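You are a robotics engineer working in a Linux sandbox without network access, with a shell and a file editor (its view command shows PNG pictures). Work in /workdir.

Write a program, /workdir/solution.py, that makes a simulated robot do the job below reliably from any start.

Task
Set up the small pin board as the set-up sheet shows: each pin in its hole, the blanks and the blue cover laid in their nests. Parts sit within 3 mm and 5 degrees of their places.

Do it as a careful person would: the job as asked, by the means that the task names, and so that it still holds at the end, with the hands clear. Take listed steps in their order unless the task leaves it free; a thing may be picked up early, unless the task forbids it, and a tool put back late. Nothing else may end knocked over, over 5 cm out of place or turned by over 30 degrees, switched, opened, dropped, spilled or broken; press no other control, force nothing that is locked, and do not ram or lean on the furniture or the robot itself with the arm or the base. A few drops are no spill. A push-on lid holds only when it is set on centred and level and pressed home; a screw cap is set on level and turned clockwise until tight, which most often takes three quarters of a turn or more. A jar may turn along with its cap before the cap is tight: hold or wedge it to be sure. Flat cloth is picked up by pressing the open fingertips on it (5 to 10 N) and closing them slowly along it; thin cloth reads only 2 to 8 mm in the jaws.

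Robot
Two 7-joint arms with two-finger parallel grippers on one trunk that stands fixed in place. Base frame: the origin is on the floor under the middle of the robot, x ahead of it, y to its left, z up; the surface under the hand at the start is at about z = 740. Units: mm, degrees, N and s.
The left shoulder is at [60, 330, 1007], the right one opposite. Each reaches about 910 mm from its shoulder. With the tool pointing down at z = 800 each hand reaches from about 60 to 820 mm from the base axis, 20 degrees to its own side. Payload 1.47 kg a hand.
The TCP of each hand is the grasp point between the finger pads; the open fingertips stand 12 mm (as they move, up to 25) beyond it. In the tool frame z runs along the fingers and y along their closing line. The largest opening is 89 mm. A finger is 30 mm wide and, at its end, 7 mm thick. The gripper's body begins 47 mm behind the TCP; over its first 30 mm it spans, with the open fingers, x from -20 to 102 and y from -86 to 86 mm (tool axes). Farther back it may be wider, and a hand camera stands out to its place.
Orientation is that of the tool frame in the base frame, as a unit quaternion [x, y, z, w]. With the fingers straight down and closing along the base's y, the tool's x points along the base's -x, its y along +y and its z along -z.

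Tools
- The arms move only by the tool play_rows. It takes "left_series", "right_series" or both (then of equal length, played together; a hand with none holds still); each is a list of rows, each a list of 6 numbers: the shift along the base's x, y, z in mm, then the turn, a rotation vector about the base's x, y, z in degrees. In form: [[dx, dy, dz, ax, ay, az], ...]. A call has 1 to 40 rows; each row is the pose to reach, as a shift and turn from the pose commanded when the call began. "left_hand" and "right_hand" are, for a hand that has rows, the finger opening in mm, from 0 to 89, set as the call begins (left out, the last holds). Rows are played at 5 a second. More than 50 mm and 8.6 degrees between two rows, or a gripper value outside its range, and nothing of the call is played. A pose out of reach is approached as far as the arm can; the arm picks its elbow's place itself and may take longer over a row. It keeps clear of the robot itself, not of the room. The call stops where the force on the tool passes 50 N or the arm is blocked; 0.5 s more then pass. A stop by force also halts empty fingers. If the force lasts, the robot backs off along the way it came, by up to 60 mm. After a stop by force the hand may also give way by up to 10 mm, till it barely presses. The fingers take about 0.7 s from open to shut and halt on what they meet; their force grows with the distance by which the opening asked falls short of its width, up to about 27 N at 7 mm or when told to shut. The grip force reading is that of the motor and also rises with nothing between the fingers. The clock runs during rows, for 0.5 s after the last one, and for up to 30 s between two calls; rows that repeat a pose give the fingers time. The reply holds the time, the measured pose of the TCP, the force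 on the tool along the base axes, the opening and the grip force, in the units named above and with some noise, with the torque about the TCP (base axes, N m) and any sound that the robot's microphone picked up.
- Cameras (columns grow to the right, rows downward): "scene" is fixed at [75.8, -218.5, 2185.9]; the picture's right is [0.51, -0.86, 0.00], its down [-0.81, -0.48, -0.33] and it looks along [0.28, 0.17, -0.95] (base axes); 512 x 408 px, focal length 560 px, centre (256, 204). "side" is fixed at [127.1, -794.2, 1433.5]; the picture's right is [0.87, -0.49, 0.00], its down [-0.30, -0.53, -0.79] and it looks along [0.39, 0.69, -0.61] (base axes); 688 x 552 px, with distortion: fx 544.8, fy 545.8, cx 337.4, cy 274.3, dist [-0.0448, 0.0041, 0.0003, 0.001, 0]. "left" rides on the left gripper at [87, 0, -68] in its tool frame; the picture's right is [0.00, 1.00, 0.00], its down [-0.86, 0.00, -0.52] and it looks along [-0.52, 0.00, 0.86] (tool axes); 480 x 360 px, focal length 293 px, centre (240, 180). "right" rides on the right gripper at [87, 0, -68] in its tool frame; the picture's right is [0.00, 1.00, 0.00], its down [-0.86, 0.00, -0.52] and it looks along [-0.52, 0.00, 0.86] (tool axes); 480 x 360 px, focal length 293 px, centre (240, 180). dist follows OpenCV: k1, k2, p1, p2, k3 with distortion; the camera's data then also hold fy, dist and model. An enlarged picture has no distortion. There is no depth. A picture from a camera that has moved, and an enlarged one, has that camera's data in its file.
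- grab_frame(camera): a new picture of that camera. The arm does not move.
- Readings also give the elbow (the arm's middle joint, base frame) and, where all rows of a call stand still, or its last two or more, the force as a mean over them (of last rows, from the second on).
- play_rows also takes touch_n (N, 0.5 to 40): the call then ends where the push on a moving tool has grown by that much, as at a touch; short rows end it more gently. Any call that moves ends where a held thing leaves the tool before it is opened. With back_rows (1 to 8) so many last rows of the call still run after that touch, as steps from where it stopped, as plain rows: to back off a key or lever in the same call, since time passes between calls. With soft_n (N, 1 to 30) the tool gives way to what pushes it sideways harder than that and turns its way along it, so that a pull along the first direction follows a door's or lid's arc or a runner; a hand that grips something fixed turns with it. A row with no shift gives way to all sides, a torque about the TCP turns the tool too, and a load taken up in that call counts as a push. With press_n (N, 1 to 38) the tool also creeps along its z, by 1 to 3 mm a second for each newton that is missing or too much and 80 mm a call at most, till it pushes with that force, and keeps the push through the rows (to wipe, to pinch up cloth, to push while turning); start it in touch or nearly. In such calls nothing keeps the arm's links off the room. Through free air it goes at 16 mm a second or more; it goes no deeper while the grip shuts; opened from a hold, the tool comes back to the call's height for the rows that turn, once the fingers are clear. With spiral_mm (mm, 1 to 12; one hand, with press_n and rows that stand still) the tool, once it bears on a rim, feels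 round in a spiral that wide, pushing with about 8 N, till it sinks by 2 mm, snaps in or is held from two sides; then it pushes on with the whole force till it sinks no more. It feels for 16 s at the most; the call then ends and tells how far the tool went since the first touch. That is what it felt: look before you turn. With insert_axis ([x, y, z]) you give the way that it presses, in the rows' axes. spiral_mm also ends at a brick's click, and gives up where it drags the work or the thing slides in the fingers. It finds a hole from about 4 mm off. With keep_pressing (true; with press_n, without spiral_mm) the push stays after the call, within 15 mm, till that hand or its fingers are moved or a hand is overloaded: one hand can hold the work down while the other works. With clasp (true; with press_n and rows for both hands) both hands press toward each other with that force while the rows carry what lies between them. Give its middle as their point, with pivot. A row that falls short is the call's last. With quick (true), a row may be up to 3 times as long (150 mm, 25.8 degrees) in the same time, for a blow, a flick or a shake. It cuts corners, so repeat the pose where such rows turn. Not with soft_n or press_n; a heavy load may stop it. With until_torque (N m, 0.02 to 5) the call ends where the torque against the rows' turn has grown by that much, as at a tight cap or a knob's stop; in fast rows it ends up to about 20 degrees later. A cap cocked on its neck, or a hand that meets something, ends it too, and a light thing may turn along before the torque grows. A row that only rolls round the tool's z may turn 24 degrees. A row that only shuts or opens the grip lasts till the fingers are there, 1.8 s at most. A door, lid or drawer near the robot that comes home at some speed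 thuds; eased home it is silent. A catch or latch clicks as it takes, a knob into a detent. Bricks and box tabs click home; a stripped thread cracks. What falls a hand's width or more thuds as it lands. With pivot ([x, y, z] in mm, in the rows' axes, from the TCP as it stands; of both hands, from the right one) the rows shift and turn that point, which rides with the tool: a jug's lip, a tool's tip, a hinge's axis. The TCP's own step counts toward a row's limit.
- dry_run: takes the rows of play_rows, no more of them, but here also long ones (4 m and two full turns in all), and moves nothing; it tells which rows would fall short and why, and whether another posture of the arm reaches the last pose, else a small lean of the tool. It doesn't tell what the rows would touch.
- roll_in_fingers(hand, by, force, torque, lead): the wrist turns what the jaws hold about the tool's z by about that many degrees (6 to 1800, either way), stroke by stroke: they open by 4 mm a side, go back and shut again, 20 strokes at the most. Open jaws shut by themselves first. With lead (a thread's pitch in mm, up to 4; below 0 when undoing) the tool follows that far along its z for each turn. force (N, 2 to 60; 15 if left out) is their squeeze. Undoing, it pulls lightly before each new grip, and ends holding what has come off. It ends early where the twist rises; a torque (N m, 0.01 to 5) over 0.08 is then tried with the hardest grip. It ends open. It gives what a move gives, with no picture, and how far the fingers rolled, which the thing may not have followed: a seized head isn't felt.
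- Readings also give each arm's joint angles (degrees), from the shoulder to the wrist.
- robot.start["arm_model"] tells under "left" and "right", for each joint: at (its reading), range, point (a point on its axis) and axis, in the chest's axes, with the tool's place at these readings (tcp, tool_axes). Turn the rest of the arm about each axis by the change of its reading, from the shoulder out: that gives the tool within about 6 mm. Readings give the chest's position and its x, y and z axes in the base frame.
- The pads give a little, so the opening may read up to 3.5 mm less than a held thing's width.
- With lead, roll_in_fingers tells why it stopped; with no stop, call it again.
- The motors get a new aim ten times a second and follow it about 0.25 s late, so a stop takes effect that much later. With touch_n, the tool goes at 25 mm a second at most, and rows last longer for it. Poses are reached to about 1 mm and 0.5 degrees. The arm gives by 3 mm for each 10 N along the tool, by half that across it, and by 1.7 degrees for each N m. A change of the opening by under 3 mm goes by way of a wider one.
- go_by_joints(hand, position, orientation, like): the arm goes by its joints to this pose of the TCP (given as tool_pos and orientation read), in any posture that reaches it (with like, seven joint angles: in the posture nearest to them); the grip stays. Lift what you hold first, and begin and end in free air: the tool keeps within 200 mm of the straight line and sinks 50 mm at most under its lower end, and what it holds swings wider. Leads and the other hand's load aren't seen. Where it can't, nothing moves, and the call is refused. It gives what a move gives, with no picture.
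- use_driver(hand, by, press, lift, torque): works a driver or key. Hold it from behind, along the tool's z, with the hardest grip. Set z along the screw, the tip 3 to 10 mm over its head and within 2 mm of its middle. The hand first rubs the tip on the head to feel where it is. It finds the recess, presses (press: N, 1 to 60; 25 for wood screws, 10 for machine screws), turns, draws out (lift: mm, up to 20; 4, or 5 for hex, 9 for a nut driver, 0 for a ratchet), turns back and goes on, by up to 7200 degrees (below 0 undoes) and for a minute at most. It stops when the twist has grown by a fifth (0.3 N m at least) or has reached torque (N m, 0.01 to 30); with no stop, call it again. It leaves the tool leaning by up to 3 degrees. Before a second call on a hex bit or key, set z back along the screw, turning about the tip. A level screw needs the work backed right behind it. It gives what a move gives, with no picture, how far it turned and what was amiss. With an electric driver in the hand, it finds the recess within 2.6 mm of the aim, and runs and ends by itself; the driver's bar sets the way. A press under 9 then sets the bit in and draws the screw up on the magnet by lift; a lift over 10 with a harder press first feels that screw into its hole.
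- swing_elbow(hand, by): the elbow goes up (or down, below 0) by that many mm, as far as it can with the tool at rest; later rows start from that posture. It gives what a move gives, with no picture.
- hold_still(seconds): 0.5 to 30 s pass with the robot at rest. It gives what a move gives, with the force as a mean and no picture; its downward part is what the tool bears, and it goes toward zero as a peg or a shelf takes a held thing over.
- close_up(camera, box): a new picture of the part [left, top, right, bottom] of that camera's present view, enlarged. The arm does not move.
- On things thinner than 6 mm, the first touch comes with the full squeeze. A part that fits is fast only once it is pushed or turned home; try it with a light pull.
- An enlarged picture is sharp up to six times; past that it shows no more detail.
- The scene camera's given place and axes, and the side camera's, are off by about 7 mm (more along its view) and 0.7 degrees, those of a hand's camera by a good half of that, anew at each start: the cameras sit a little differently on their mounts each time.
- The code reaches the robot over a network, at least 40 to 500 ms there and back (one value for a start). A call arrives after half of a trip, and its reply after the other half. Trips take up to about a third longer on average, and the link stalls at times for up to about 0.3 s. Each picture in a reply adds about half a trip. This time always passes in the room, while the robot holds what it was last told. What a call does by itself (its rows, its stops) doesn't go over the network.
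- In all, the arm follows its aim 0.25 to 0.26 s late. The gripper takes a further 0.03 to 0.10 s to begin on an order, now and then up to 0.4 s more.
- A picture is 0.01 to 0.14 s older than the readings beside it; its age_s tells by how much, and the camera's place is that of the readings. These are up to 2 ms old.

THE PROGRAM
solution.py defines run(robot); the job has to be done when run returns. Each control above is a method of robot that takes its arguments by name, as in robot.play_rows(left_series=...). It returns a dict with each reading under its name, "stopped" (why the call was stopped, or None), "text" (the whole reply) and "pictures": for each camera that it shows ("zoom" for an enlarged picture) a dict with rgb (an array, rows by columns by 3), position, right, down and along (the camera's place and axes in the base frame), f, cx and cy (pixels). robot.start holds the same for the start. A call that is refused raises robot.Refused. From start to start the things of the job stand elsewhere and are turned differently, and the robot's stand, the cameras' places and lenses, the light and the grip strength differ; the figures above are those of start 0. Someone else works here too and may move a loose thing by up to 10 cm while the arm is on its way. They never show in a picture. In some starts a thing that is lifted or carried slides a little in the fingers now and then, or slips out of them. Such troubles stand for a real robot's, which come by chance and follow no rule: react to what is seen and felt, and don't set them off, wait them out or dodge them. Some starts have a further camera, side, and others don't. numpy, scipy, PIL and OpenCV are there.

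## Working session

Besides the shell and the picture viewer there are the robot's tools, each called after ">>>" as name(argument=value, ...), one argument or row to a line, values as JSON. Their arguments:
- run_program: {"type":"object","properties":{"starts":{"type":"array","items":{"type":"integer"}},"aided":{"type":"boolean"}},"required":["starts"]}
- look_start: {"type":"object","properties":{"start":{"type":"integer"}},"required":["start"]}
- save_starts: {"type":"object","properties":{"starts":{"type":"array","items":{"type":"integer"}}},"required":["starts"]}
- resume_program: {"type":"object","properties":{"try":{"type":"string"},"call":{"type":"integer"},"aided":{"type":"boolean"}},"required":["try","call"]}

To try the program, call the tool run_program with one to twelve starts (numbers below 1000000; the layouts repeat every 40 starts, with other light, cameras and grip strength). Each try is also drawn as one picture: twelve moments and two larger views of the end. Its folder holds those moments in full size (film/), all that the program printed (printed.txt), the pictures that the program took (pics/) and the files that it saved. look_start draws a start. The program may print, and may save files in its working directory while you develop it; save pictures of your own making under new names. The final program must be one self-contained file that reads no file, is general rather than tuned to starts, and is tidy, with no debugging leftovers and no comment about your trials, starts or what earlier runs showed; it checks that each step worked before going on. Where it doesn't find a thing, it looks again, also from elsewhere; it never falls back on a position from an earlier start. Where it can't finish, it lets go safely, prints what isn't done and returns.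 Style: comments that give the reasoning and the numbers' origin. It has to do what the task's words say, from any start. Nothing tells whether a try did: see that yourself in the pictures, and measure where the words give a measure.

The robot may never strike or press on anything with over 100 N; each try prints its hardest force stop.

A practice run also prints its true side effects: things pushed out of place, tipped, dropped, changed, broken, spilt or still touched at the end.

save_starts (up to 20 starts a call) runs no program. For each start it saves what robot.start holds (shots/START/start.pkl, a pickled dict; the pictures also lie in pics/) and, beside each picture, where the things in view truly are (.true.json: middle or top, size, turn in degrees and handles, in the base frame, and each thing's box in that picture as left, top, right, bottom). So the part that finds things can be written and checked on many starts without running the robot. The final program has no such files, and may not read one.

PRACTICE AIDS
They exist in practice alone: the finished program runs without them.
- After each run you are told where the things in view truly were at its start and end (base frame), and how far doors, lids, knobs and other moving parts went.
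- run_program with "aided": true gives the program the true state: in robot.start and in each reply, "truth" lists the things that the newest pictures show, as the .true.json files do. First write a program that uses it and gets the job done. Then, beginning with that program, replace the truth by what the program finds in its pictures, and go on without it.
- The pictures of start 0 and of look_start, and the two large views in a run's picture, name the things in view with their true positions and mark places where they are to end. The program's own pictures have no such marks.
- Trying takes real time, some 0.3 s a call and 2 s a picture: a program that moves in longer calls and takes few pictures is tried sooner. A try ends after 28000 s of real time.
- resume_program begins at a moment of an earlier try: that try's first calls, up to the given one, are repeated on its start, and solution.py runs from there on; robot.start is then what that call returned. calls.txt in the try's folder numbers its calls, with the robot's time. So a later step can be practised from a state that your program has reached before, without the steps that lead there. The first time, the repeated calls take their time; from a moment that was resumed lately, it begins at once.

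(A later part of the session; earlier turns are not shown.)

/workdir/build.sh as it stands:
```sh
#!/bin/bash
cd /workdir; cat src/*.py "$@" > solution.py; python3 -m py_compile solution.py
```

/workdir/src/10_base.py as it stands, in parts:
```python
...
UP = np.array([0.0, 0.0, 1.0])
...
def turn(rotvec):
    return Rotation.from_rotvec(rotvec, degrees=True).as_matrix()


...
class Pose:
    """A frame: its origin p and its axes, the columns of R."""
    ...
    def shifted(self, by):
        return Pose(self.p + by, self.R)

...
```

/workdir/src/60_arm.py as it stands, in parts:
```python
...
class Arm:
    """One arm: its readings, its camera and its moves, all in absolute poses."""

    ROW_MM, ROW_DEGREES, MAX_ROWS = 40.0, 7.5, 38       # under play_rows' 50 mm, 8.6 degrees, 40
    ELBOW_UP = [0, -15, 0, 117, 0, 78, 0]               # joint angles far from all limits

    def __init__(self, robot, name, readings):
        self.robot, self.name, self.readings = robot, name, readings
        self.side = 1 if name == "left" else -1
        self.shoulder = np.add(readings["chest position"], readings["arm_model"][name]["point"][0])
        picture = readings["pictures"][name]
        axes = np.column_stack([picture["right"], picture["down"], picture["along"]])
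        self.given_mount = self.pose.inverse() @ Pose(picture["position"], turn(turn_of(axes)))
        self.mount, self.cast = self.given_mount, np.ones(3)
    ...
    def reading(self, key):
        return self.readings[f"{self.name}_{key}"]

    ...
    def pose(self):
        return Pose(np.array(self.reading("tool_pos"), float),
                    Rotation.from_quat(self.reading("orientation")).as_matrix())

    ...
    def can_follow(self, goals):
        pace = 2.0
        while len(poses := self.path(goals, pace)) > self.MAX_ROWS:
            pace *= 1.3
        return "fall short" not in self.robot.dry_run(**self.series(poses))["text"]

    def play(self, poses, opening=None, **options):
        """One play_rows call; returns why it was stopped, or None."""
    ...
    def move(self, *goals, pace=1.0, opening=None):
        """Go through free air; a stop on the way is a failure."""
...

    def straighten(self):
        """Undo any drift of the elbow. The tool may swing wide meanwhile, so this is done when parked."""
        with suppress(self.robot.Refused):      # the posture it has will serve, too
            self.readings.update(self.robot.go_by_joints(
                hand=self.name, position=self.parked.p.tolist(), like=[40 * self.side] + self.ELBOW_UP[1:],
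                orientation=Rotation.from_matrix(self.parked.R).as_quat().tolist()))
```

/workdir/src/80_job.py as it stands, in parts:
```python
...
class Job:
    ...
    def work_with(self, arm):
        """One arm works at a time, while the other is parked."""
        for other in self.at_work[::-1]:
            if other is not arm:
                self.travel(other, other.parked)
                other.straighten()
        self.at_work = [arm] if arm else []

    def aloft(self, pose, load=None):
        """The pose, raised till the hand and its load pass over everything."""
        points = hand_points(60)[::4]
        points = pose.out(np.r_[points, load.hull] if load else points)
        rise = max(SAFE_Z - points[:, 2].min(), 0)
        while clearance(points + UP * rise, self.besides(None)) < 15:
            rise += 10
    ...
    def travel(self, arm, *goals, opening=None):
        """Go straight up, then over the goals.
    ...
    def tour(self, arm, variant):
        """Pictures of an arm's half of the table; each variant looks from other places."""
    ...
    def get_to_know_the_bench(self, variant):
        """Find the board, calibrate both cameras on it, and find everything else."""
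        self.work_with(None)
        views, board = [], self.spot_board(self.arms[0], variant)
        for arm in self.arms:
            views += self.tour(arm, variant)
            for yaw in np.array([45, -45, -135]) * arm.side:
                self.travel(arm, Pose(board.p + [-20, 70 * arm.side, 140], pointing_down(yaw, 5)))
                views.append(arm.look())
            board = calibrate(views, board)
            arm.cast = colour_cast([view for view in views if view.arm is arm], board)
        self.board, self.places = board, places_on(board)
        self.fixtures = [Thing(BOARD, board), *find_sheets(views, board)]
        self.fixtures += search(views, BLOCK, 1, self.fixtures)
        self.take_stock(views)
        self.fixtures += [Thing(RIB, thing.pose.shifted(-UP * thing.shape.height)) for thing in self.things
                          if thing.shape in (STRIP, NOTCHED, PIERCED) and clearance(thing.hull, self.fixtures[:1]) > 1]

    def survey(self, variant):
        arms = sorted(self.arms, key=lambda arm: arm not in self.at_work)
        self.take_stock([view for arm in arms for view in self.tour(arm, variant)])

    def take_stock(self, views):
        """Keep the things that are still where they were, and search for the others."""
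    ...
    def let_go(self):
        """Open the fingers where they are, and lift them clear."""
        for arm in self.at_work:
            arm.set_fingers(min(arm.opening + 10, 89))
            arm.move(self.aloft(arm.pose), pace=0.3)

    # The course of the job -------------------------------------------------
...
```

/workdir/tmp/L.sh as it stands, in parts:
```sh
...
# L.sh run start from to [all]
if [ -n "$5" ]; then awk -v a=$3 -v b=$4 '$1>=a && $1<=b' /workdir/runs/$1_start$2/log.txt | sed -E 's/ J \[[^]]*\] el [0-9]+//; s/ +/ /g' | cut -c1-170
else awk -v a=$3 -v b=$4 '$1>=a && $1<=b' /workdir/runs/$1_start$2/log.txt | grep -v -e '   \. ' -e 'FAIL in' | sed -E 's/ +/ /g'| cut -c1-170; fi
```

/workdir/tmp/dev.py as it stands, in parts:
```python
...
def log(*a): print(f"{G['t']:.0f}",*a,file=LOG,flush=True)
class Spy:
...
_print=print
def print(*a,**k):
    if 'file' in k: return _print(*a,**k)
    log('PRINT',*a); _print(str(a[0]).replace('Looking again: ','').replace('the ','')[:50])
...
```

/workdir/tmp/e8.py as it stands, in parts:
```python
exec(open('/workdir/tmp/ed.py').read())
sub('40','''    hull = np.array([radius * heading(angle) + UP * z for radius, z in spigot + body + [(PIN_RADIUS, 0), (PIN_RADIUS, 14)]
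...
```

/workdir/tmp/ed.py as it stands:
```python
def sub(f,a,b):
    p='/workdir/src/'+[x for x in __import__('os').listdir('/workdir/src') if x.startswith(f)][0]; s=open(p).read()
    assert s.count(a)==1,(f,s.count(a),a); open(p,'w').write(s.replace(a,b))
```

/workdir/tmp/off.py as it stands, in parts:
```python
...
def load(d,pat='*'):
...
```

>>> run_program(
  starts=[2,33,34,35,38,39,97,43,69,41],
  aided=true,
)

```text
start 2: the program ran to its end; ended at 812 s after 472 calls; force stops 0; side effects: none; picture: runs/022_start2/film.png
truly, at the start (base frame, mm): nest pin middle [368.0, 32.0, 771.0], turned -168.0 degrees; nest pin middle [404.0, 58.0, 771.0], turned -94.0 degrees; nest pin middle [521.0, 258.0, 771.0], turned -84.0 degrees; nest pin middle [696.0, -29.0, 771.0], turned 111.0 degrees; nest pin middle [389.0, -97.0, 771.0], turned 80.0 degrees; nest pin middle [334.0, -16.0, 771.0], turned 148.0 degrees; nest pin middle [619.0, 291.0, 771.0], turned 82.0 degrees; nest pin middle [385.0, -159.0, 771.0], turned 50.0 degrees; nest pin middle [344.0, -63.0, 771.0], turned 5.0 degrees; nest pin middle [425.0, 308.0, 771.0], turned 175.0 degrees; nest pin middle [387.0, 326.0, 771.0], turned -5.0 degrees; strip blank middle [357.0, -473.0, 761.0], turned -76.0 degrees; strip blank middle [512.0, -435.0, 761.0], turned -76.0 degrees; notched blank middle [435.0, -454.0, 761.0], turned -76.0 degrees; notched blank middle [590.0, -416.0, 761.0], turned -76.0 degrees; pierced blank middle [639.0, 153.0, 761.0], turned -91.0 degrees
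truly, at the end (base frame, mm): nest pin middle [461.0, -278.0, 778.0], turned -173.0 degrees; nest pin middle [493.0, -86.0, 778.0], turned -88.0 degrees; nest pin middle [621.0, -22.0, 778.0], turned -80.0 degrees; nest pin middle [493.0, -22.0, 778.0], turned 102.0 degrees; nest pin middle [621.0, -278.0, 778.0], turned 75.0 degrees; nest pin middle [461.0, -182.0, 778.0], turned 148.0 degrees; nest pin middle [589.0, 10.0, 778.0], turned 92.0 degrees; nest pin middle [589.0, -182.0, 778.0], turned 46.0 degrees; nest pin middle [621.0, -214.0, 778.0], turned -1.0 degrees; nest pin middle [621.0, -86.0, 778.0], turned -179.0 degrees; nest pin middle [461.0, 10.0, 778.0], turned -20.0 degrees; strip blank middle [589.0, -59.0, 763.0], turned 90.0 degrees; strip blank middle [589.0, -58.0, 761.0], turned 91.0 degrees; notched blank middle [588.0, -243.0, 763.0], turned -90.0 degrees; notched blank middle [589.0, -243.0, 761.0], turned -91.0 degrees; pierced blank middle [461.0, -230.0, 761.0], turned -90.0 degrees
The board is set up.

start 33: the program ran to its end; ended at 785 s after 482 calls; force stops 0; side effects: none; picture: runs/022_start33/film.png
truly, at the start (base frame, mm): nest pin middle [470.0, 282.0, 771.0], turned -88.0 degrees; nest pin middle [369.0, -124.0, 771.0], turned -180.0 degrees; nest pin middle [362.0, -205.0, 771.0], turned 170.0 degrees; nest pin middle [694.0, 146.0, 771.0], turned 80.0 degrees; nest pin middle [679.0, -7.0, 771.0], turned 163.0 degrees; nest pin middle [535.0, 207.0, 771.0], turned 118.0 degrees; nest pin middle [328.0, 149.0, 771.0], turned -73.0 degrees; nest pin middle [676.0, -148.0, 771.0], turned -68.0 degrees; nest pin middle [581.0, 262.0, 771.0], turned 43.0 degrees; nest pin middle [329.0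, -68.0, 771.0], turned -32.0 degrees; nest pin middle [355.0, -6.0, 771.0], turned 99.0 degrees; strip blank middle [345.0, -485.0, 761.0], turned -92.0 degrees; strip blank middle [505.0, -490.0, 761.0], turned -92.0 degrees; notched blank middle [425.0, -488.0, 761.0], turned -92.0 degrees; notched blank middle [585.0, -493.0, 761.0], turned -92.0 degrees; pierced blank middle [630.0, 120.0, 761.0], turned -90.0 degrees
truly, at the end (base frame, mm): nest pin middle [621.0, -136.0, 778.0], turned -78.0 degrees; nest pin middle [621.0, -264.0, 778.0], turned -174.0 degrees; nest pin middle [589.0, -232.0, 778.0], turned 176.0 degrees; nest pin middle [589.0, -40.0, 778.0], turned 94.0 degrees; nest pin middle [493.0, -72.0, 778.0], turned 169.0 degrees; nest pin middle [461.0, -40.0, 778.0], turned 89.0 degrees; nest pin middle [461.0, -328.0, 778.0], turned -79.0 degrees; nest pin middle [493.0, -136.0, 778.0], turned -68.0 degrees; nest pin middle [621.0, -72.0, 778.0], turned 38.0 degrees; nest pin middle [621.0, -328.0, 778.0], turned -33.0 degrees; nest pin middle [461.0, -232.0, 778.0], turned 105.0 degrees; strip blank middle [589.0, -108.0, 763.0], turned -90.0 degrees; strip blank middle [587.0, -109.0, 761.0], turned 90.0 degrees; notched blank middle [588.0, -292.0, 763.0], turned -90.0 degrees; notched blank middle [588.0, -292.0, 761.0], turned -90.0 degrees; pierced blank middle [460.0, -281.0, 761.0], turned -90.0 degrees
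The board is set up.

start 34: the program ran to its end; ended at 38 s after 35 calls; force stops 0; side effects: none; picture: runs/022_start34/film.png
truly, at the start (base frame, mm): nest pin middle [322.0, 472.0, 771.0], turned -66.0 degrees; nest pin middle [293.0, 13.0, 771.0], turned 21.0 degrees; nest pin middle [369.0, 481.0, 771.0], turned -1.0 degrees; nest pin middle [561.0, 239.0, 771.0], turned -178.0 degrees; nest pin middle [319.0, 191.0, 771.0], turned -118.0 degrees; nest pin middle [314.0, 79.0, 771.0], turned 66.0 degrees; nest pin middle [421.0, 489.0, 771.0], turned -66.0 degrees; nest pin middle [621.0, 149.0, 771.0], turned -53.0 degrees; nest pin middle [571.0, 424.0, 771.0], turned 57.0 degrees; nest pin middle [262.0, 364.0, 771.0], turned -6.0 degrees; nest pin middle [362.0, 200.0, 771.0], turned -167.0 degrees; strip blank middle [363.0, -287.0, 761.0], turned -112.0 degrees; strip blank middle [511.0, -347.0, 761.0], turned -112.0 degrees; notched blank middle [437.0, -317.0, 761.0], turned -112.0 degrees; notched blank middle [585.0, -377.0, 761.0], turned -112.0 degrees; pierced blank middle [626.0, 295.0, 761.0], turned -92.0 degrees
truly, at the end (base frame, mm): nest pin middle [322.0, 472.0, 771.0], turned -66.0 degrees; nest pin middle [293.0, 13.0, 771.0], turned 21.0 degrees; nest pin middle [369.0, 481.0, 771.0], turned -1.0 degrees; nest pin middle [561.0, 239.0, 771.0], turned -178.0 degrees; nest pin middle [319.0, 191.0, 771.0], turned -118.0 degrees; nest pin middle [314.0, 79.0, 771.0], turned 66.0 degrees; nest pin middle [421.0, 489.0, 771.0], turned -66.0 degrees; nest pin middle [621.0, 149.0, 771.0], turned -53.0 degrees; nest pin middle [571.0, 424.0, 771.0], turned 57.0 degrees; nest pin middle [262.0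, 364.0, 771.0], turned -6.0 degrees; nest pin middle [362.0, 200.0, 771.0], turned -167.0 degrees; strip blank middle [363.0, -287.0, 761.0], turned -112.0 degrees; strip blank middle [511.0, -347.0, 761.0], turned -112.0 degrees; notched blank middle [437.0, -317.0, 761.0], turned -112.0 degrees; notched blank middle [585.0, -377.0, 761.0], turned -112.0 degrees; pierced blank middle [626.0, 295.0, 761.0], turned -92.0 degrees
left arm fell short
left arm fell short
left arm fell short
left arm fell short
left arm fell short
left arm fell short
Could not park arms: left arm fell short
Not done: everything; no board found

start 35: the program ran to its end; ended at 874 s after 454 calls; force stops 0; side effects: none; picture: runs/022_start35/film.png
truly, at the start (base frame, mm): nest pin middle [584.0, 140.0, 771.0], turned -140.0 degrees; nest pin middle [388.0, 48.0, 771.0], turned -20.0 degrees; nest pin middle [590.0, 189.0, 771.0], turned 55.0 degrees; nest pin middle [415.0, 94.0, 771.0], turned -79.0 degrees; nest pin middle [729.0, 217.0, 771.0], turned 90.0 degrees; nest pin middle [371.0, 233.0, 771.0], turned -55.0 degrees; nest pin middle [744.0, 67.0, 771.0], turned -32.0 degrees; nest pin middle [419.0, 354.0, 771.0], turned -66.0 degrees; nest pin middle [752.0, 161.0, 771.0], turned -41.0 degrees; nest pin middle [505.0, 372.0, 771.0], turned -151.0 degrees; nest pin middle [682.0, 345.0, 771.0], turned 21.0 degrees; strip blank middle [421.0, -363.0, 761.0], turned -116.0 degrees; strip blank middle [565.0, -433.0, 761.0], turned -116.0 degrees; notched blank middle [493.0, -398.0, 761.0], turned -116.0 degrees; notched blank middle [637.0, -468.0, 761.0], turned -116.0 degrees; pierced blank middle [670.0, 225.0, 761.0], turned -89.0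 degrees
truly, at the end (base frame, mm): nest pin middle [511.0, -132.0, 778.0], turned -141.0 degrees; nest pin middle [639.0, -132.0, 778.0], turned -26.0 degrees; nest pin middle [511.0, -228.0, 778.0], turned 55.0 degrees; nest pin middle [671.0, -164.0, 778.0], turned -73.0 degrees; nest pin middle [671.0, 28.0, 778.0], turned 85.0 degrees; nest pin middle [671.0, -228.0, 778.0], turned -55.0 degrees; nest pin middle [543.0, 28.0, 778.0], turned -38.0 degrees; nest pin middle [543.0, -36.0, 778.0], turned -59.0 degrees; nest pin middle [671.0, -36.0, 778.0], turned -47.0 degrees; nest pin middle [511.0, 60.0, 778.0], turned -166.0 degrees; nest pin middle [639.0, 60.0, 778.0], turned 21.0 degrees; strip blank middle [638.0, -9.0, 761.0], turned -90.0 degrees; strip blank middle [639.0, -9.0, 763.0], turned -91.0 degrees; notched blank middle [639.0, -193.0, 761.0], turned -90.0 degrees; notched blank middle [639.0, -193.0, 763.0], turned -90.0 degrees; pierced blank middle [512.0, -180.0, 761.0], turned -90.0 degrees
The board is set up.

start 38: the program ran to its end; ended at 819 s after 518 calls; force stops 0; side effects: none; picture: runs/022_start38/film.png
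truly, at the start (base frame, mm): nest pin middle [568.0, 252.0, 771.0], turned 153.0 degrees; nest pin middle [642.0, 222.0, 771.0], turned -139.0 degrees; nest pin middle [298.0, -69.0, 771.0], turned -162.0 degrees; nest pin middle [513.0, 59.0, 771.0], turned 43.0 degrees; nest pin middle [497.0, 297.0, 771.0], turned -169.0 degrees; nest pin middle [302.0, -173.0, 771.0], turned -122.0 degrees; nest pin middle [277.0, 120.0, 771.0], turned 167.0 degrees; nest pin middle [339.0, -2.0, 771.0], turned 145.0 degrees; nest pin middle [424.0, 351.0, 771.0], turned 30.0 degrees; nest pin middle [333.0, 326.0, 771.0], turned 83.0 degrees; nest pin middle [614.0, 28.0, 771.0], turned 135.0 degrees; strip blank middle [338.0, -420.0, 761.0], turned -102.0 degrees; strip blank middle [494.0, -454.0, 761.0], turned -102.0 degrees; notched blank middle [416.0, -437.0, 761.0], turned -102.0 degrees; notched blank middle [572.0, -472.0, 761.0], turned -102.0 degrees; pierced blank middle [585.0, 131.0, 761.0], turned -87.0 degrees
truly, at the end (base frame, mm): nest pin middle [571.0, -22.0, 778.0], turned 159.0 degrees; nest pin middle [539.0, 10.0, 778.0], turned -145.0 degrees; nest pin middle [571.0, -214.0, 778.0], turned -168.0 degrees; nest pin middle [411.0, -278.0, 778.0], turned 43.0 degrees; nest pin middle [411.0, 10.0, 778.0], turned 166.0 degrees; nest pin middle [539.0, -182.0, 778.0], turned -116.0 degrees; nest pin middle [411.0, -182.0, 778.0], turned 168.0 degrees; nest pin middle [571.0, -278.0, 778.0], turned 131.0 degrees; nest pin middle [571.0, -86.0, 778.0], turned 24.0 degrees; nest pin middle [443.0, -22.0, 778.0], turned 79.0 degrees; nest pin middle [443.0, -86.0, 778.0], turned 124.0 degrees; strip blank middle [539.0, -59.0, 763.0], turned -90.0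 degrees; strip blank middle [539.0, -59.0, 761.0], turned -90.0 degrees; notched blank middle [538.0, -243.0, 761.0], turned -90.0 degrees; notched blank middle [539.0, -242.0, 763.0], turned -90.0 degrees; pierced blank middle [412.0, -231.0, 761.0], turned -90.0 degrees
pin slipped out of fingers
The board is set up.

start 39: the program ran to its end; ended at 748 s after 455 calls; force stops 0; side effects: none; picture: runs/022_start39/film.png
truly, at the start (base frame, mm): nest pin middle [420.0, 40.0, 771.0], turned -134.0 degrees; nest pin middle [377.0, 194.0, 771.0], turned -5.0 degrees; nest pin middle [577.0, 104.0, 771.0], turned -152.0 degrees; nest pin middle [370.0, -184.0, 771.0], turned -111.0 degrees; nest pin middle [626.0, 231.0, 771.0], turned -133.0 degrees; nest pin middle [411.0, -143.0, 771.0], turned -9.0 degrees; nest pin middle [631.0, 192.0, 771.0], turned -36.0 degrees; nest pin middle [418.0, -67.0, 771.0], turned -148.0 degrees; nest pin middle [627.0, 143.0, 771.0], turned 136.0 degrees; nest pin middle [580.0, 216.0, 771.0], turned 154.0 degrees; nest pin middle [712.0, 26.0, 771.0], turned 26.0 degrees; strip blank middle [478.0, -460.0, 761.0], turned -98.0 degrees; strip blank middle [636.0, -481.0, 761.0], turned -98.0 degrees; notched blank middle [557.0, -470.0, 761.0], turned -98.0 degrees; notched blank middle [715.0, -492.0, 761.0], turned -98.0 degrees; pierced blank middle [690.0, 137.0, 761.0], turned -95.0 degrees
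truly, at the end (base frame, mm): nest pin middle [511.0, -182.0, 778.0], turned -140.0 degrees; nest pin middle [511.0, -278.0, 778.0], turned 1.0 degrees; nest pin middle [543.0, -86.0, 778.0], turned -146.0 degrees; nest pin middle [639.0, -182.0, 778.0], turned -111.0 degrees; nest pin middle [639.0, 10.0, 778.0], turned -133.0 degrees; nest pin middle [671.0, -214.0, 778.0], turned -9.0 degrees; nest pin middle [671.0, -22.0, 778.0], turned -30.0 degrees; nest pin middle [671.0, -278.0, 778.0], turned -149.0 degrees; nest pin middle [543.0, -22.0, 778.0], turned 142.0 degrees; nest pin middle [671.0, -86.0, 778.0], turned 165.0 degrees; nest pin middle [511.0, 10.0, 778.0], turned 31.0 degrees; strip blank middle [639.0, -59.0, 763.0], turned -90.0 degrees; strip blank middle [639.0, -59.0, 761.0], turned -91.0 degrees; notched blank middle [639.0, -242.0, 761.0], turned -90.0 degrees; notched blank middle [639.0, -242.0, 763.0], turned -90.0 degrees; pierced blank middle [511.0, -230.0, 761.0], turned -90.0 degrees
The board is set up.

start 97: the program ran to its end; ended at 39 s after 35 calls; force stops 0; side effects: none; picture: runs/022_start97/film.png
truly, at the start (base frame, mm): nest pin middle [616.0, 423.0, 771.0], turned 92.0 degrees; nest pin middle [689.0, 216.0, 771.0], turned -168.0 degrees; nest pin middle [337.0, 65.0, 771.0], turned 150.0 degrees; nest pin middle [350.0, 138.0, 771.0], turned 60.0 degrees; nest pin middle [443.0, 505.0, 771.0], turned -62.0 degrees; nest pin middle [418.0, 217.0, 763.0], turned 173.0 degrees; nest pin middle [359.0, 472.0, 771.0], turned 101.0 degrees; nest pin middle [353.0, 209.0, 771.0], turned -150.0 degrees; nest pin middle [604.0, 232.0, 771.0], turned 86.0 degrees; nest pin middle [602.0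, 462.0, 771.0], turned -46.0 degrees; nest pin middle [510.0, 353.0, 771.0], turned 149.0 degrees; strip blank middle [377.0, -271.0, 761.0], turned -115.0 degrees; strip blank middle [522.0, -340.0, 761.0], turned -115.0 degrees; notched blank middle [449.0, -305.0, 761.0], turned -115.0 degrees; notched blank middle [594.0, -374.0, 761.0], turned -115.0 degrees; pierced blank middle [630.0, 320.0, 761.0], turned -90.0 degrees
truly, at the end (base frame, mm): nest pin middle [616.0, 423.0, 771.0], turned 92.0 degrees; nest pin middle [689.0, 216.0, 771.0], turned -168.0 degrees; nest pin middle [337.0, 65.0, 771.0], turned 150.0 degrees; nest pin middle [350.0, 138.0, 771.0], turned 60.0 degrees; nest pin middle [443.0, 505.0, 771.0], turned -62.0 degrees; nest pin middle [418.0, 217.0, 763.0], turned 173.0 degrees; nest pin middle [359.0, 472.0, 771.0], turned 101.0 degrees; nest pin middle [353.0, 209.0, 771.0], turned -150.0 degrees; nest pin middle [604.0, 232.0, 771.0], turned 86.0 degrees; nest pin middle [602.0, 462.0, 771.0], turned -46.0 degrees; nest pin middle [510.0, 353.0, 771.0], turned 149.0 degrees; strip blank middle [377.0, -271.0, 761.0], turned -115.0 degrees; strip blank middle [522.0, -340.0, 761.0], turned -115.0 degrees; notched blank middle [449.0, -305.0, 761.0], turned -115.0 degrees; notched blank middle [594.0, -374.0, 761.0], turned -115.0 degrees; pierced blank middle [630.0, 320.0, 761.0], turned -90.0 degrees
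left arm fell short
left arm fell short
left arm fell short
left arm fell short
left arm fell short
left arm fell short
Could not park arms: left arm fell short
Not done: everything; no board found

start 43: the program ran to its end; ended at 966 s after 541 calls; force stops 0; side effects: none; picture: runs/022_start43/film.png
truly, at the start (base frame, mm): nest pin middle [235.0, 87.0, 771.0], turned 101.0 degrees; nest pin middle [213.0, 38.0, 771.0], turned 2.0 degrees; nest pin middle [224.0, 189.0, 771.0], turned 134.0 degrees; nest pin middle [282.0, 456.0, 771.0], turned -117.0 degrees; nest pin middle [220.0, 305.0, 771.0], turned -54.0 degrees; nest pin middle [514.0, 231.0, 771.0], turned -48.0 degrees; nest pin middle [337.0, 494.0, 771.0], turned 14.0 degrees; nest pin middle [584.0, 110.0, 771.0], turned 155.0 degrees; nest pin middle [222.0, 448.0, 771.0], turned 97.0 degrees; nest pin middle [447.0, 219.0, 771.0], turned -111.0 degrees; nest pin middle [423.0, 265.0, 771.0], turned 12.0 degrees; strip blank middle [282.0, -348.0, 761.0], turned -84.0 degrees; strip blank middle [441.0, -331.0, 761.0], turned -84.0 degrees; notched blank middle [362.0, -339.0, 761.0], turned -84.0 degrees; notched blank middle [521.0, -322.0, 761.0], turned -84.0 degrees; pierced blank middle [564.0, 357.0, 761.0], turned -94.0 degrees
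truly, at the end (base frame, mm): nest pin middle [521.0, -64.0, 778.0], turned 95.0 degrees; nest pin middle [489.0, -32.0, 778.0], turned 3.0 degrees; nest pin middle [521.0, -128.0, 778.0], turned 133.0 degrees; nest pin middle [521.0, 128.0, 778.0], turned -123.0 degrees; nest pin middle [361.0, -32.0, 778.0], turned -47.0 degrees; nest pin middle [361.0, 160.0, 778.0], turned -69.0 degrees; nest pin middle [489.0, 160.0, 778.0], turned 8.0 degrees; nest pin middle [393.0, 64.0, 778.0], turned 135.0 degrees; nest pin middle [521.0, 64.0, 778.0], turned 92.0 degrees; nest pin middle [361.0, -128.0, 778.0], turned -142.0 degrees; nest pin middle [393.0, 128.0, 778.0], turned -12.0 degrees; strip blank middle [489.0, 91.0, 763.0], turned -90.0 degrees; strip blank middle [489.0, 92.0, 761.0], turned 90.0 degrees; notched blank middle [489.0, -92.0, 763.0], turned -90.0 degrees; notched blank middle [489.0, -92.0, 761.0], turned -90.0 degrees; pierced blank middle [362.0, -80.0, 761.0], turned 90.0 degrees
blue cover slipped out of fingers
The board is set up.

start 69: the program ran to its end; ended at 968 s after 492 calls; force stops 0; side effects: none; picture: runs/022_start69/film.png
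truly, at the start (base frame, mm): nest pin middle [476.0, 451.0, 771.0], turned 146.0 degrees; nest pin middle [311.0, 121.0, 771.0], turned -171.0 degrees; nest pin middle [489.0, 241.0, 771.0], turned -121.0 degrees; nest pin middle [418.0, 516.0, 771.0], turned -143.0 degrees; nest pin middle [480.0, 491.0, 771.0], turned -13.0 degrees; nest pin middle [349.0, 469.0, 771.0], turned 90.0 degrees; nest pin middle [637.0, 104.0, 771.0], turned 141.0 degrees; nest pin middle [595.0, 225.0, 771.0], turned 3.0 degrees; nest pin middle [284.0, 410.0, 771.0], turned -111.0 degrees; nest pin middle [277.0, 356.0, 771.0], turned -178.0 degrees; nest pin middle [297.0, 167.0, 771.0], turned -62.0 degrees; strip blank middle [347.0, -255.0, 761.0], turned -99.0 degrees; strip blank middle [504.0, -281.0, 761.0], turned -99.0 degrees; notched blank middle [425.0, -268.0, 761.0], turned -99.0 degrees; notched blank middle [583.0, -294.0, 761.0], turned -99.0 degrees; pierced blank middle [575.0, 318.0, 761.0], turned -96.0 degrees
truly, at the end (base frame, mm): nest pin middle [571.0, 64.0, 778.0], turned 145.0 degrees; nest pin middle [539.0, -32.0, 778.0], turned -171.0 degrees; nest pin middle [571.0, -128.0, 778.0], turned -121.0 degrees; nest pin middle [539.0, 160.0, 778.0], turned -149.0 degrees; nest pin middle [571.0, 128.0, 778.0], turned -78.0 degrees; nest pin middle [411.0, 160.0, 778.0], turned 96.0 degrees; nest pin middle [411.0, -128.0, 778.0], turned 106.0 degrees; nest pin middle [443.0, 64.0, 778.0], turned -4.0 degrees; nest pin middle [443.0, 128.0, 778.0], turned -106.0 degrees; nest pin middle [411.0, -32.0, 778.0], turned -178.0 degrees; nest pin middle [571.0, -64.0, 778.0], turned -61.0 degrees; strip blank middle [538.0, 91.0, 763.0], turned -90.0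 degrees; strip blank middle [538.0, 91.0, 761.0], turned -90.0 degrees; notched blank middle [539.0, -92.0, 763.0], turned -89.0 degrees; notched blank middle [539.0, -92.0, 761.0], turned -90.0 degrees; pierced blank middle [412.0, -80.0, 761.0], turned -90.0 degrees
The board is set up.

start 41: the program ran to its end; ended at 1004 s after 492 calls; force stops 0; side effects: none; picture: runs/022_start41/film.png
truly, at the start (base frame, mm): nest pin middle [368.0, 496.0, 771.0], turned 56.0 degrees; nest pin middle [218.0, 300.0, 771.0], turned 29.0 degrees; nest pin middle [535.0, 393.0, 771.0], turned 73.0 degrees; nest pin middle [254.0, 64.0, 771.0], turned -153.0 degrees; nest pin middle [235.0, 144.0, 771.0], turned 53.0 degrees; nest pin middle [537.0, 333.0, 771.0], turned 91.0 degrees; nest pin middle [434.0, 178.0, 771.0], turned 171.0 degrees; nest pin middle [336.0, 171.0, 767.0], turned 10.0 degrees; nest pin middle [611.0, 335.0, 771.0], turned -1.0 degrees; nest pin middle [509.0, 201.0, 771.0], turned 44.0 degrees; nest pin middle [285.0, 118.0, 771.0], turned -112.0 degrees; strip blank middle [332.0, -411.0, 761.0], turned -72.0 degrees; strip blank middle [484.0, -362.0, 761.0], turned -72.0 degrees; notched blank middle [408.0, -387.0, 761.0], turned -72.0 degrees; notched blank middle [560.0, -338.0, 761.0], turned -72.0 degrees; pierced blank middle [573.0, 228.0, 761.0], turned -86.0 degrees
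truly, at the end (base frame, mm): nest pin middle [521.0, 78.0, 778.0], turned 63.0 degrees; nest pin middle [361.0, -178.0, 778.0], turned 28.0 degrees; nest pin middle [521.0, 14.0, 778.0], turned 67.0 degrees; nest pin middle [489.0, -82.0, 778.0], turned -147.0 degrees; nest pin middle [521.0, -178.0, 778.0], turned 53.0 degrees; nest pin middle [393.0, 78.0, 778.0], turned 67.0 degrees; nest pin middle [361.0, -82.0, 778.0], turned 166.0 degrees; nest pin middle [489.0, 110.0, 778.0], turned 33.0 degrees; nest pin middle [361.0, 110.0, 778.0], turned -26.0 degrees; nest pin middle [393.0, 14.0, 778.0], turned 51.0 degrees; nest pin middle [521.0, -114.0, 778.0], turned -106.0 degrees; strip blank middle [489.0, 41.0, 763.0], turned 90.0 degrees; strip blank middle [488.0, 42.0, 761.0], turned 90.0 degrees; notched blank middle [489.0, -142.0, 763.0], turned -90.0 degrees; notched blank middle [489.0, -142.0, 761.0], turned -90.0 degrees; pierced blank middle [362.0, -130.0, 761.0], turned -90.0 degrees
The board is set up.
```

```bash
cd /workdir; cat tmp/t15.out; for s in 34 97; do head -12 runs/022_start$s/log.txt | sed -E 's/ +/ /g' | cut -c1-200; done; python3 - <<'EOF'
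import pickle,numpy as np
for s in range(40):
    r=pickle.load(open(f'/workdir/shots/{s}/start.pkl','rb')); print(s,np.round(r['left_tool_pos']).astype(int),np.round(r['right_tool_pos']).astype(int),end=' | ' if s%2==0 else '\n')
EOF
```

```text
(47, 48) 69s 0.50/1t0 | 0.40/88t0 | MISS[371 166 748]t90
(51, 76) 90s NO str
(16, 1) 53s 
(60, 47) 94s NO pie | str 0.57/99 | str 0.53/0 | NO not | 0.59/2t0 | 0.49/0t90 | 0.42/2t87
(17, 1) 60s 
(29, 58) 51s 0.57/11t87
(57, 1) 49s 0.49/1t49
(57, 52) 52s 0.46/1t50 | 0.43/0t90
(57, 76) 80s MISS[418 217 763]t50
(57, 93) 80s 0.45/1t50
1 . r 3 {'right_hand': 89.0} [ 459.9 51.6 1007.8] op 88.8 F [ 0.1 -0.3 0.4] J [ 39. 15. 5. 91. -1. 74. -135.] el 1276 
2 . r 2 {} [ 459.9 51.6 1007.8] op 88.8 F [0.5 0.2 0.4] J [ 39. 15. 5. 91. -1. 74. -135.] el 1276 
3 . l 3 {'left_hand': 89.0} [ 386.6 368.4 1077.2] op 88.8 F [-0.1 1.3 0.2] J [ 66. -52. -45. 123. -34. 97. -150.] el 1219 
4 . l 2 {} [ 386.6 368.4 1077.2] op 88.8 F [-0.1 0. 0.1] J [ 66. -52. -45. 123. -34. 97. -150.] el 1219 
7 . l 23 {} [ 378.4 455. 1069. ] op 88.8 F [ 0.5 0.6 -0.3] J [ 119. -103. -22. 113. -67. 156. -176.] el 989 
7 FAIL in get_to_know_the_bench the left arm fell short
7 PRINT Looking again: the left arm fell short
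8 . r 3 {'right_hand': 89.0} [ 459.9 51.7 1007.7] op 88.8 F [ 0. 0.4 -0.3] J [ 39. 15. 5. 91. -1. 74. -135.] el 1277 
9 . r 2 {} [ 459.8 51.7 1007.8] op 88.8 F [0.8 0.4 0.1] J [ 39. 15. 5. 91. -1. 74. -135.] el 1277 
10 . l 3 {'left_hand': 89.0} [ 377.8 454.5 1069.6] op 88.8 F [-0.4 -1.1 0.6] J [ 119. -103. -22. 114. -67. 156. -175.] el 989 
11 . l 2 {} [ 377.8 454.5 1069.6] op 88.8 F [ 0.8 -0.3 0.1] J [ 119. -103. -22. 114. -67. 156. -175.] el 989 
12 . l 15 {} [ 377.8 454.5 1069.6] op 88.8 F [-0.2 -0.1 1.2] J [ 119. -103. -22. 114. -67. 156. -175.] el 989 
1 . r 3 {'right_hand': 89.0} [ 390.4 32.5 1091.9] op 88.5 F [ 0. -0.1 0.3] J [ 43. 3. 5. 93. -0. 84. -132.] el 1296 
2 . r 2 {} [ 390.4 32.5 1091.9] op 88.5 F [-0.4 -0.1 -0.7] J [ 43. 3. 5. 93. -0. 84. -132.] el 1296 
4 . l 3 {'left_hand': 89.0} [ 376.1 340.3 1068. ] op 88.6 F [-0.2 -0.5 0.1] J [ 75. -58. -45. 126. -37. 100. -140.] el 1192 
4 . l 2 {} [ 376.1 340.3 1068.1] op 88.6 F [-0.3 -0.2 0.2] J [ 75. -58. -45. 126. -37. 100. -140.] el 1192 
7 . l 23 {} [ 372.6 443.3 1063.3] op 88.6 F [ 0.7 -0.2 0.3] J [ 120. -104. -22. 116. -65. 156. -176.] el 982 
7 FAIL in get_to_know_the_bench the left arm fell short
7 PRINT Looking again: the left arm fell short
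8 . r 3 {'right_hand': 89.0} [ 390.4 32.4 1091.9] op 88.5 F [ 0.1 -0.5 0.2] J [ 43. 3. 5. 93. -0. 84. -132.] el 1296 
9 . r 2 {} [ 390.4 32.4 1091.9] op 88.5 F [ 0.7 -0.2 -0.1] J [ 43. 3. 5. 93. -0. 84. -132.] el 1296 
11 . l 3 {'left_hand': 89.0} [ 372.2 443.3 1063.6] op 88.6 F [-0.2 0.3 -0.6] J [ 120. -104. -22. 116. -65. 156. -176.] el 984 
12 . l 2 {} [ 372.2 443.3 1063.5] op 88.6 F [-0.2 -0.3 -1. ] J [ 120. -104. -22. 116. -65. 156. -176.] el 984 
12 . l 15 {} [ 372.2 443.3 1063.6] op 88.6 F [ 0.2 -0.1 -0.1] J [ 120. -104. -22. 116. -65. 156. -176.] el 984 
0 [ 473  467 1068] [ 387  -58 1066] | 1 [ 384  258 1092] [ 457  -76 1039]
2 [ 405  223 1080] [ 447 -118 1056] | 3 [453 453 991] [ 462  -24 1045]
4 [ 412  211 1092] [ 445 -128 1035] | 5 [ 481  406 1059] [ 381  -90 1070]
6 [ 415  205 1034] [ 433 -164 1019] | 7 [ 404  349 1041] [458 -64 989]
8 [ 438  149 1015] [ 369 -130 1081] | 9 [ 273  669 1058] [ 384  -79 1086]
10 [482 190 994] [ 475 -226  987] | 11 [ 386  255 1084] [ 451 -104 1011]
12 [ 460  201 1077] [ 433 -162 1015] | 13 [438 249 996] [ 443 -134 1063]
14 [ 449  277 1026] [ 388  -53 1082] | 15 [533 203 988] [ 432 -167 1024]
16 [ 413  290 1038] [ 382  -86 1091] | 17 [ 453  453 1012] [ 525    9 1033]
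18 [ 413  208 1092] [ 366 -138 1088] | 19 [ 444  297 1032] [ 385  -70 1064]
20 [ 420  194 1050] [ 430 -172 1076] | 21 [ 412  211 1056] [ 468 -186 1005]
22 [ 466  419 1088] [ 390  -36 1076] | 23 [505 421 994] [ 451 -106 1022]
24 [ 387   62 1056] [ 409 -217 1058] | 25 [ 479  236 1009] [ 445 -125  994]
26 [439 147 998] [ 418 -199 1079] | 27 [ 415  205 1089] [ 380  -93 1076]
28 [ 428  176 1041] [ 431 -169 1060] | 29 [ 440  466 1043] [ 461   43 1010]
30 [ 370  129 1092] [ 509 -196  983] | 31 [ 370  278 1071] [ 526  -89 1001]
32 [ 406  222 1090] [ 432 -166 1057] | 33 [ 429  173 1046] [ 476 -246  986]
34 [ 387  368 1077] [ 460   52 1008] | 35 [ 469  253 1009] [ 377 -105 1073]
36 [474 280 988] [ 429 -174 1050] | 37 [ 455  279 1030] [ 371 -125 1076]
38 [463 226 983] [ 426 -180 1005] | 39 [ 425  184 1075] [ 421 -193 1070]
```

```bash
cd /workdir && grep -h "'hand'" runs/022_start{2,33}/log.txt | sed -E 's/ +/ /g' | cut -c1-150 | head -8; python3 - <<'EOF'
import pickle,numpy as np
for s in (0,3,5,7,9,17,22,23,24,29,34):
    r=pickle.load(open(f'/workdir/shots/{s}/start.pkl','rb')); print(s,np.round(r['left_tool_pos']).astype(int),np.round(r['left_joint angles']).astype(int),r['left_orientation'])
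for n in('left','right'): m=r['arm_model'][n]; print(m['range'],np.round(m['axis'],1).tolist())
EOF
```

```text
14 . l 0 {'hand': 'left'} [ 366.5 586.6 1057.4] op 88.8 F [-0.3 -0.3 0.9] J [ 2. -20. -36. 118. -12. 79. 11.] el 1295 
23 . r 0 {'hand': 'right'} [ 366.1 -587.6 1056.8] op 88.8 F [-0.1 -0.6 -0.2] J [-39. -15. -1. 118. -0. 77. 0.] el 1304 
68 . r 0 {'hand': 'right'} [ 365.9 -587.6 1057.1] op 0.2 F [ 0.2 -0.1 0.2] J [-39. -15. -1. 118. -0. 78. 0.] el 1301 
234 . l 0 {'hand': 'left'} [ 366.3 587. 1056.5] op 79.6 F [-0.3 -0.1 -0.5] J [ 6. -21. -39. 118. -13. 79. 12.] el 1297 
338 . r 0 {'hand': 'right'} [ 365.9 -587.6 1057.2] op 79.6 F [-0.5 -0.8 -0.1] J [-39. -15. -1. 118. -0. 77. 0.] el 1303 
379 . l 0 {'hand': 'left'} [ 366.4 587.4 1057.5] op 80.2 F [ 0.1 0. -0.8] J [ 3. -20. -36. 118. -12. 79. 10.] el 1298 
711 . r 0 {'hand': 'right'} [ 366.3 -587. 1057.3] op 80.5 F [0.3 0.5 0.3] J [-38. -15. -1. 118. -0. 78. 0.] el 1304 
812 . l 0 {'hand': 'left'} [ 366.6 587.2 1056.8] op 10.0 F [-0.2 0.6 0.8] J [ 6. -21. -39. 118. -13. 79. 12.] el 1296 
0 [ 473  467 1068] [-89 -20  60 109  18  82 147] [0.0, 1.0, 0.0, 0.0]
3 [453 453 991] [-56 -15  36 125   9  67 155] [0.0, 1.0, 0.0, 0.0]
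5 [ 481  406 1059] [-86 -26  62 112  23  82 150] [0.0, 1.0, 0.0, 0.0]
7 [ 404  349 1041] [-55 -36  40 129  22  82 155] [0.0, 1.0, 0.0, 0.0]
9 [ 273  669 1058] [-39 -16 -16 118  -5  78 126] [0.0, 1.0, 0.0, 0.0]
17 [ 453  453 1012] [-57 -16  35 123  10  70 154] [0.0, 1.0, 0.0, 0.0]
22 [ 466  419 1088] [-84 -27  57 109  22  87 148] [0.0, 1.0, 0.0, 0.0]
23 [505 421 994] [-95 -20  75 116  20  70 152] [0.0, 1.0, 0.0, 0.0]
24 [ 387   62 1056] [  37  -11    2  114    0   77 -141] [0.0, 1.0, -0.001, 0.001]
29 [ 440  466 1043] [-71 -21  44 119  15  77 147] [0.0, 1.0, 0.0, 0.0]
34 [ 387  368 1077] [  66  -52  -45  123  -34   97 -150] [0.0, 1.0, 0.0, 0.0]
[[-175.0, 175.0], [-116.0, 118.0], [-175.0, 175.0], [-3.0, 181.0], [-175.0, 175.0], [-95.0, 178.0], [-175.0, 175.0]] [[0.0, 0.0, -1.0], [0.9, 0.4, 0.0], [0.3, -0.7, -0.6], [0.5, 0.7, -0.6], [-0.9, 0.5, -0.1], [0.5, 0.9, 0.0], [-0.0, -0.0, 1.0]]
[[-175.0, 175.0], [-116.0, 118.0], [-175.0, 175.0], [-3.0, 181.0], [-175.0, 175.0], [-95.0, 178.0], [-175.0, 175.0]] [[0.0, 0.0, 1.0], [-0.6, 0.8, 0.0], [0.2, 0.2, 1.0], [-0.7, 0.7, 0.0], [0.7, 0.7, -0.3], [-0.7, 0.7, 0.0], [0.0, 0.0, -1.0]]
```

```bash
cd /workdir && cat > tmp/e9.py <<'EOF'
exec(open('/workdir/tmp/ed.py').read())
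sub('60','''    ELBOW_UP = [0, -15, 0, 117, 0, 78, 0]               # joint angles far from all limits
''','''    PARKED_JOINTS = [-40, -15, 0, 117, 0, 78, 0]        # elbow up, and far from all limits
''')
sub('60','''like=[40 * self.side] + self.ELBOW_UP[1:],''','''like=self.PARKED_JOINTS,''')
sub('60','''    def straighten(self):
''','''    def unwind(self):
        """Turn the last joint half way to mid-range. Near its ends, the pose does not tell which it is at."""
        angle = -self.side * self.reading("joint angles")[-1] / 2
        self.play([Pose(self.pose.p, turn(UP * part) @ self.pose.R) for part in np.linspace(0, angle, 13)])

    def straighten(self):
''')
sub('80','''            if other is not arm:
                self.travel(other, other.parked)
                other.straighten()
        self.at_work = [arm] if arm else []
''','''            if other is not arm:
                self.park(other)
        self.at_work = [arm] if arm else []

    def park(self, arm):
        if arm.can_follow([self.aloft(arm.pose), arm.parked]):
            self.travel(arm, arm.parked)
        else:       # a joint's limit bars the straight way; the way by joints may dip by 50 mm
            arm.move(self.aloft(arm.pose.shifted(-UP * 70)).shifted(UP * 70))
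        arm.straighten()
''')
sub('80','''        self.work_with(None)
        views, board = [], self.spot_board''','''        for arm in self.at_work:
            arm.unwind()
        self.work_with(None)
        views, board = [], self.spot_board''')
sub('80','''        arms = sorted(self.arms, key=lambda arm: arm not in self.at_work)
        self.take_stock([view for arm in arms for view in self.tour(arm, variant)])
''','''        self.work_with(None)
        self.take_stock([view for arm in self.arms for view in self.tour(arm, variant)])
''')
EOF
python3 tmp/e9.py; cat > tmp/st.py <<'EOF'
def run(robot):
    j=Job(Spy(robot)); J=np.round(robot.start['left_joint angles']); _print(J, np.round(robot.start['right_joint angles']))
    if J[0]!=75: [a.unwind() for a in j.arms]
    j.work_with(None); _print([np.round(a.reading('joint angles')) for a in j.arms])
EOF
./build.sh tmp/dev.py tmp/st.py
```

```text
(no output)
```

>>> run_program(
  starts=[34,97],
  aided=true,
)

```text
start 34: the program ran to its end; ended at 21 s after 8 calls; force stops 0; side effects: none; picture: runs/023_start34/film.png
truly, at the start (base frame, mm): nest pin middle [322.0, 472.0, 771.0], turned -66.0 degrees; nest pin middle [293.0, 13.0, 771.0], turned 21.0 degrees; nest pin middle [369.0, 481.0, 771.0], turned -1.0 degrees; nest pin middle [561.0, 239.0, 771.0], turned -178.0 degrees; nest pin middle [319.0, 191.0, 771.0], turned -118.0 degrees; nest pin middle [314.0, 79.0, 771.0], turned 66.0 degrees; nest pin middle [421.0, 489.0, 771.0], turned -66.0 degrees; nest pin middle [621.0, 149.0, 771.0], turned -53.0 degrees; nest pin middle [571.0, 424.0, 771.0], turned 57.0 degrees; nest pin middle [262.0, 364.0, 771.0], turned -6.0 degrees; nest pin middle [362.0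, 200.0, 771.0], turned -167.0 degrees; strip blank middle [363.0, -287.0, 761.0], turned -112.0 degrees; strip blank middle [511.0, -347.0, 761.0], turned -112.0 degrees; notched blank middle [437.0, -317.0, 761.0], turned -112.0 degrees; notched blank middle [585.0, -377.0, 761.0], turned -112.0 degrees; pierced blank middle [626.0, 295.0, 761.0], turned -92.0 degrees
truly, at the end (base frame, mm): nest pin middle [322.0, 472.0, 771.0], turned -66.0 degrees; nest pin middle [293.0, 13.0, 771.0], turned 21.0 degrees; nest pin middle [369.0, 481.0, 771.0], turned -1.0 degrees; nest pin middle [561.0, 239.0, 771.0], turned -178.0 degrees; nest pin middle [319.0, 191.0, 771.0], turned -118.0 degrees; nest pin middle [314.0, 79.0, 771.0], turned 66.0 degrees; nest pin middle [421.0, 489.0, 771.0], turned -66.0 degrees; nest pin middle [621.0, 149.0, 771.0], turned -53.0 degrees; nest pin middle [571.0, 424.0, 771.0], turned 57.0 degrees; nest pin middle [262.0, 364.0, 771.0], turned -6.0 degrees; nest pin middle [362.0, 200.0, 771.0], turned -167.0 degrees; strip blank middle [363.0, -287.0, 761.0], turned -112.0 degrees; strip blank middle [511.0, -347.0, 761.0], turned -112.0 degrees; notched blank middle [437.0, -317.0, 761.0], turned -112.0 degrees; notched blank middle [585.0, -377.0, 761.0], turned -112.0 degrees; pierced blank middle [626.0, 295.0, 761.0], turned -92.0 degrees
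[  66.  -52.  -45.  123.  -34.   97. -150.] [  39.   15.    5.   91.   -1.   74. -135.]
[array([-39., -16.,  -1., 118.,  -0.,  77.,   0.]), array([-38., -15.,  -2., 118.,  -0.,  77.,   0.])]

start 97: the program ran to its end; ended at 9 s after 6 calls; force stops 0; side effects: none; picture: runs/023_start97/film.png
truly, at the start (base frame, mm): nest pin middle [616.0, 423.0, 771.0], turned 92.0 degrees; nest pin middle [689.0, 216.0, 771.0], turned -168.0 degrees; nest pin middle [337.0, 65.0, 771.0], turned 150.0 degrees; nest pin middle [350.0, 138.0, 771.0], turned 60.0 degrees; nest pin middle [443.0, 505.0, 771.0], turned -62.0 degrees; nest pin middle [418.0, 217.0, 763.0], turned 173.0 degrees; nest pin middle [359.0, 472.0, 771.0], turned 101.0 degrees; nest pin middle [353.0, 209.0, 771.0], turned -150.0 degrees; nest pin middle [604.0, 232.0, 771.0], turned 86.0 degrees; nest pin middle [602.0, 462.0, 771.0], turned -46.0 degrees; nest pin middle [510.0, 353.0, 771.0], turned 149.0 degrees; strip blank middle [377.0, -271.0, 761.0], turned -115.0 degrees; strip blank middle [522.0, -340.0, 761.0], turned -115.0 degrees; notched blank middle [449.0, -305.0, 761.0], turned -115.0 degrees; notched blank middle [594.0, -374.0, 761.0], turned -115.0 degrees; pierced blank middle [630.0, 320.0, 761.0], turned -90.0 degrees
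truly, at the end (base frame, mm): nest pin middle [616.0, 423.0, 771.0], turned 92.0 degrees; nest pin middle [689.0, 216.0, 771.0], turned -168.0 degrees; nest pin middle [337.0, 65.0, 771.0], turned 150.0 degrees; nest pin middle [350.0, 138.0, 771.0], turned 60.0 degrees; nest pin middle [443.0, 505.0, 771.0], turned -62.0 degrees; nest pin middle [418.0, 217.0, 763.0], turned 173.0 degrees; nest pin middle [359.0, 472.0, 771.0], turned 101.0 degrees; nest pin middle [353.0, 209.0, 771.0], turned -150.0 degrees; nest pin middle [604.0, 232.0, 771.0], turned 86.0 degrees; nest pin middle [602.0, 462.0, 771.0], turned -46.0 degrees; nest pin middle [510.0, 353.0, 771.0], turned 149.0 degrees; strip blank middle [377.0, -271.0, 761.0], turned -115.0 degrees; strip blank middle [522.0, -340.0, 761.0], turned -115.0 degrees; notched blank middle [449.0, -305.0, 761.0], turned -115.0 degrees; notched blank middle [594.0, -374.0, 761.0], turned -115.0 degrees; pierced blank middle [630.0, 320.0, 761.0], turned -90.0 degrees
[  75.  -58.  -45.  126.  -37.  100. -140.] [  43.    3.    5.   93.   -0.   84. -132.]
[array([-36., -15.,  -3., 118.,  -1.,  78.,   1.]), array([-38., -15.,  -2., 118.,  -0.,  77.,   0.])]
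```

```bash
cd /workdir && cat > tmp/slips.py <<'EOF'
import re,glob,sys,numpy as np
for f in sorted(sum((glob.glob(f'/workdir/runs/{r}_start*/log.txt') for r in sys.argv[1:]),[])):
    L=open(f).read().split('\n')
    for i,l in enumerate(L):
        if 'PRINT' in l and 'slipped' in l:
            mv=[x for x in L[:i] if '   . ' in x][-1]; p=np.array(re.findall(r'\} \[([^\]]*)\]',mv)[0].split(),float)
            k=next((k for k in range(i,len(L)) if 'STOCK' in L[k]),None); o=[]
            for x in L[k+1:k+5] if k else []:
                if '   + ' not in x: break
                q=np.array(re.findall(r'\[([^\]]*)\]',x)[0].split(),float); o.append(f"{x.split()[2]} d{np.linalg.norm((q-p)[:2]):.0f} z{q[2]:.0f} t{re.findall(r'tilt (\d+)',x)[0]}")
            print(f[14:17],f[23:-8],p.round().astype(int),*o,sep=' | ')
EOF
python3 tmp/slips.py 012 013 014 022
```

```text
012 | 12 | [ 647 -157  892] | pin d95 z768 t90
012 | 3 | [337 494 891] | pin d2 z772 t0
012 | 3 | [371  14 892] | pin d405 z792 t0
012 | 4 | [661 196 885] | pin d5 z772 t0
012 | 4 | [ 453 -191  891] | pin d101 z748 t90
012 | 4 | [362 349 891] | pin d2 z772 t0
012 | 6 | [539  50 857] | blue d101 z758 t0
013 | 16 | [ 412 -179  850] | pin d1 z778 t0
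013 | 16 | [ 506 -388  845] | strip d35 z759 t9
014 | 27 | [597 384 891] | pin d4 z772 t0
014 | 27 | [708 102 890] | pin d56 z748 t90
014 | 29 | [ 568 -163  858] | pin d27 z767 t87
014 | 29 | [466 -80 849] | pierced d9 z762 t0
014 | 32 | [448 171 893] | pin d62 z748 t90
014 | 32 | [341 -82 891] | pin d103 z748 t90
014 | 32 | [ 266 -417  847] | strip d1 z762 t0
014 | 36 | [484 262 853] | pin d16 z748 t90
014 | 36 | [698 167 848] | pierced d5 z762 t0
014 | 57 | [568 163 892] | pin d101 z748 t90
014 | 57 | [539  18 859] | pin d20 z768 t90
022 | 38 | [415 -96 891] | pin d55 z768 t90
022 | 43 | [453 484 854] | blue d3 z758 t0
```

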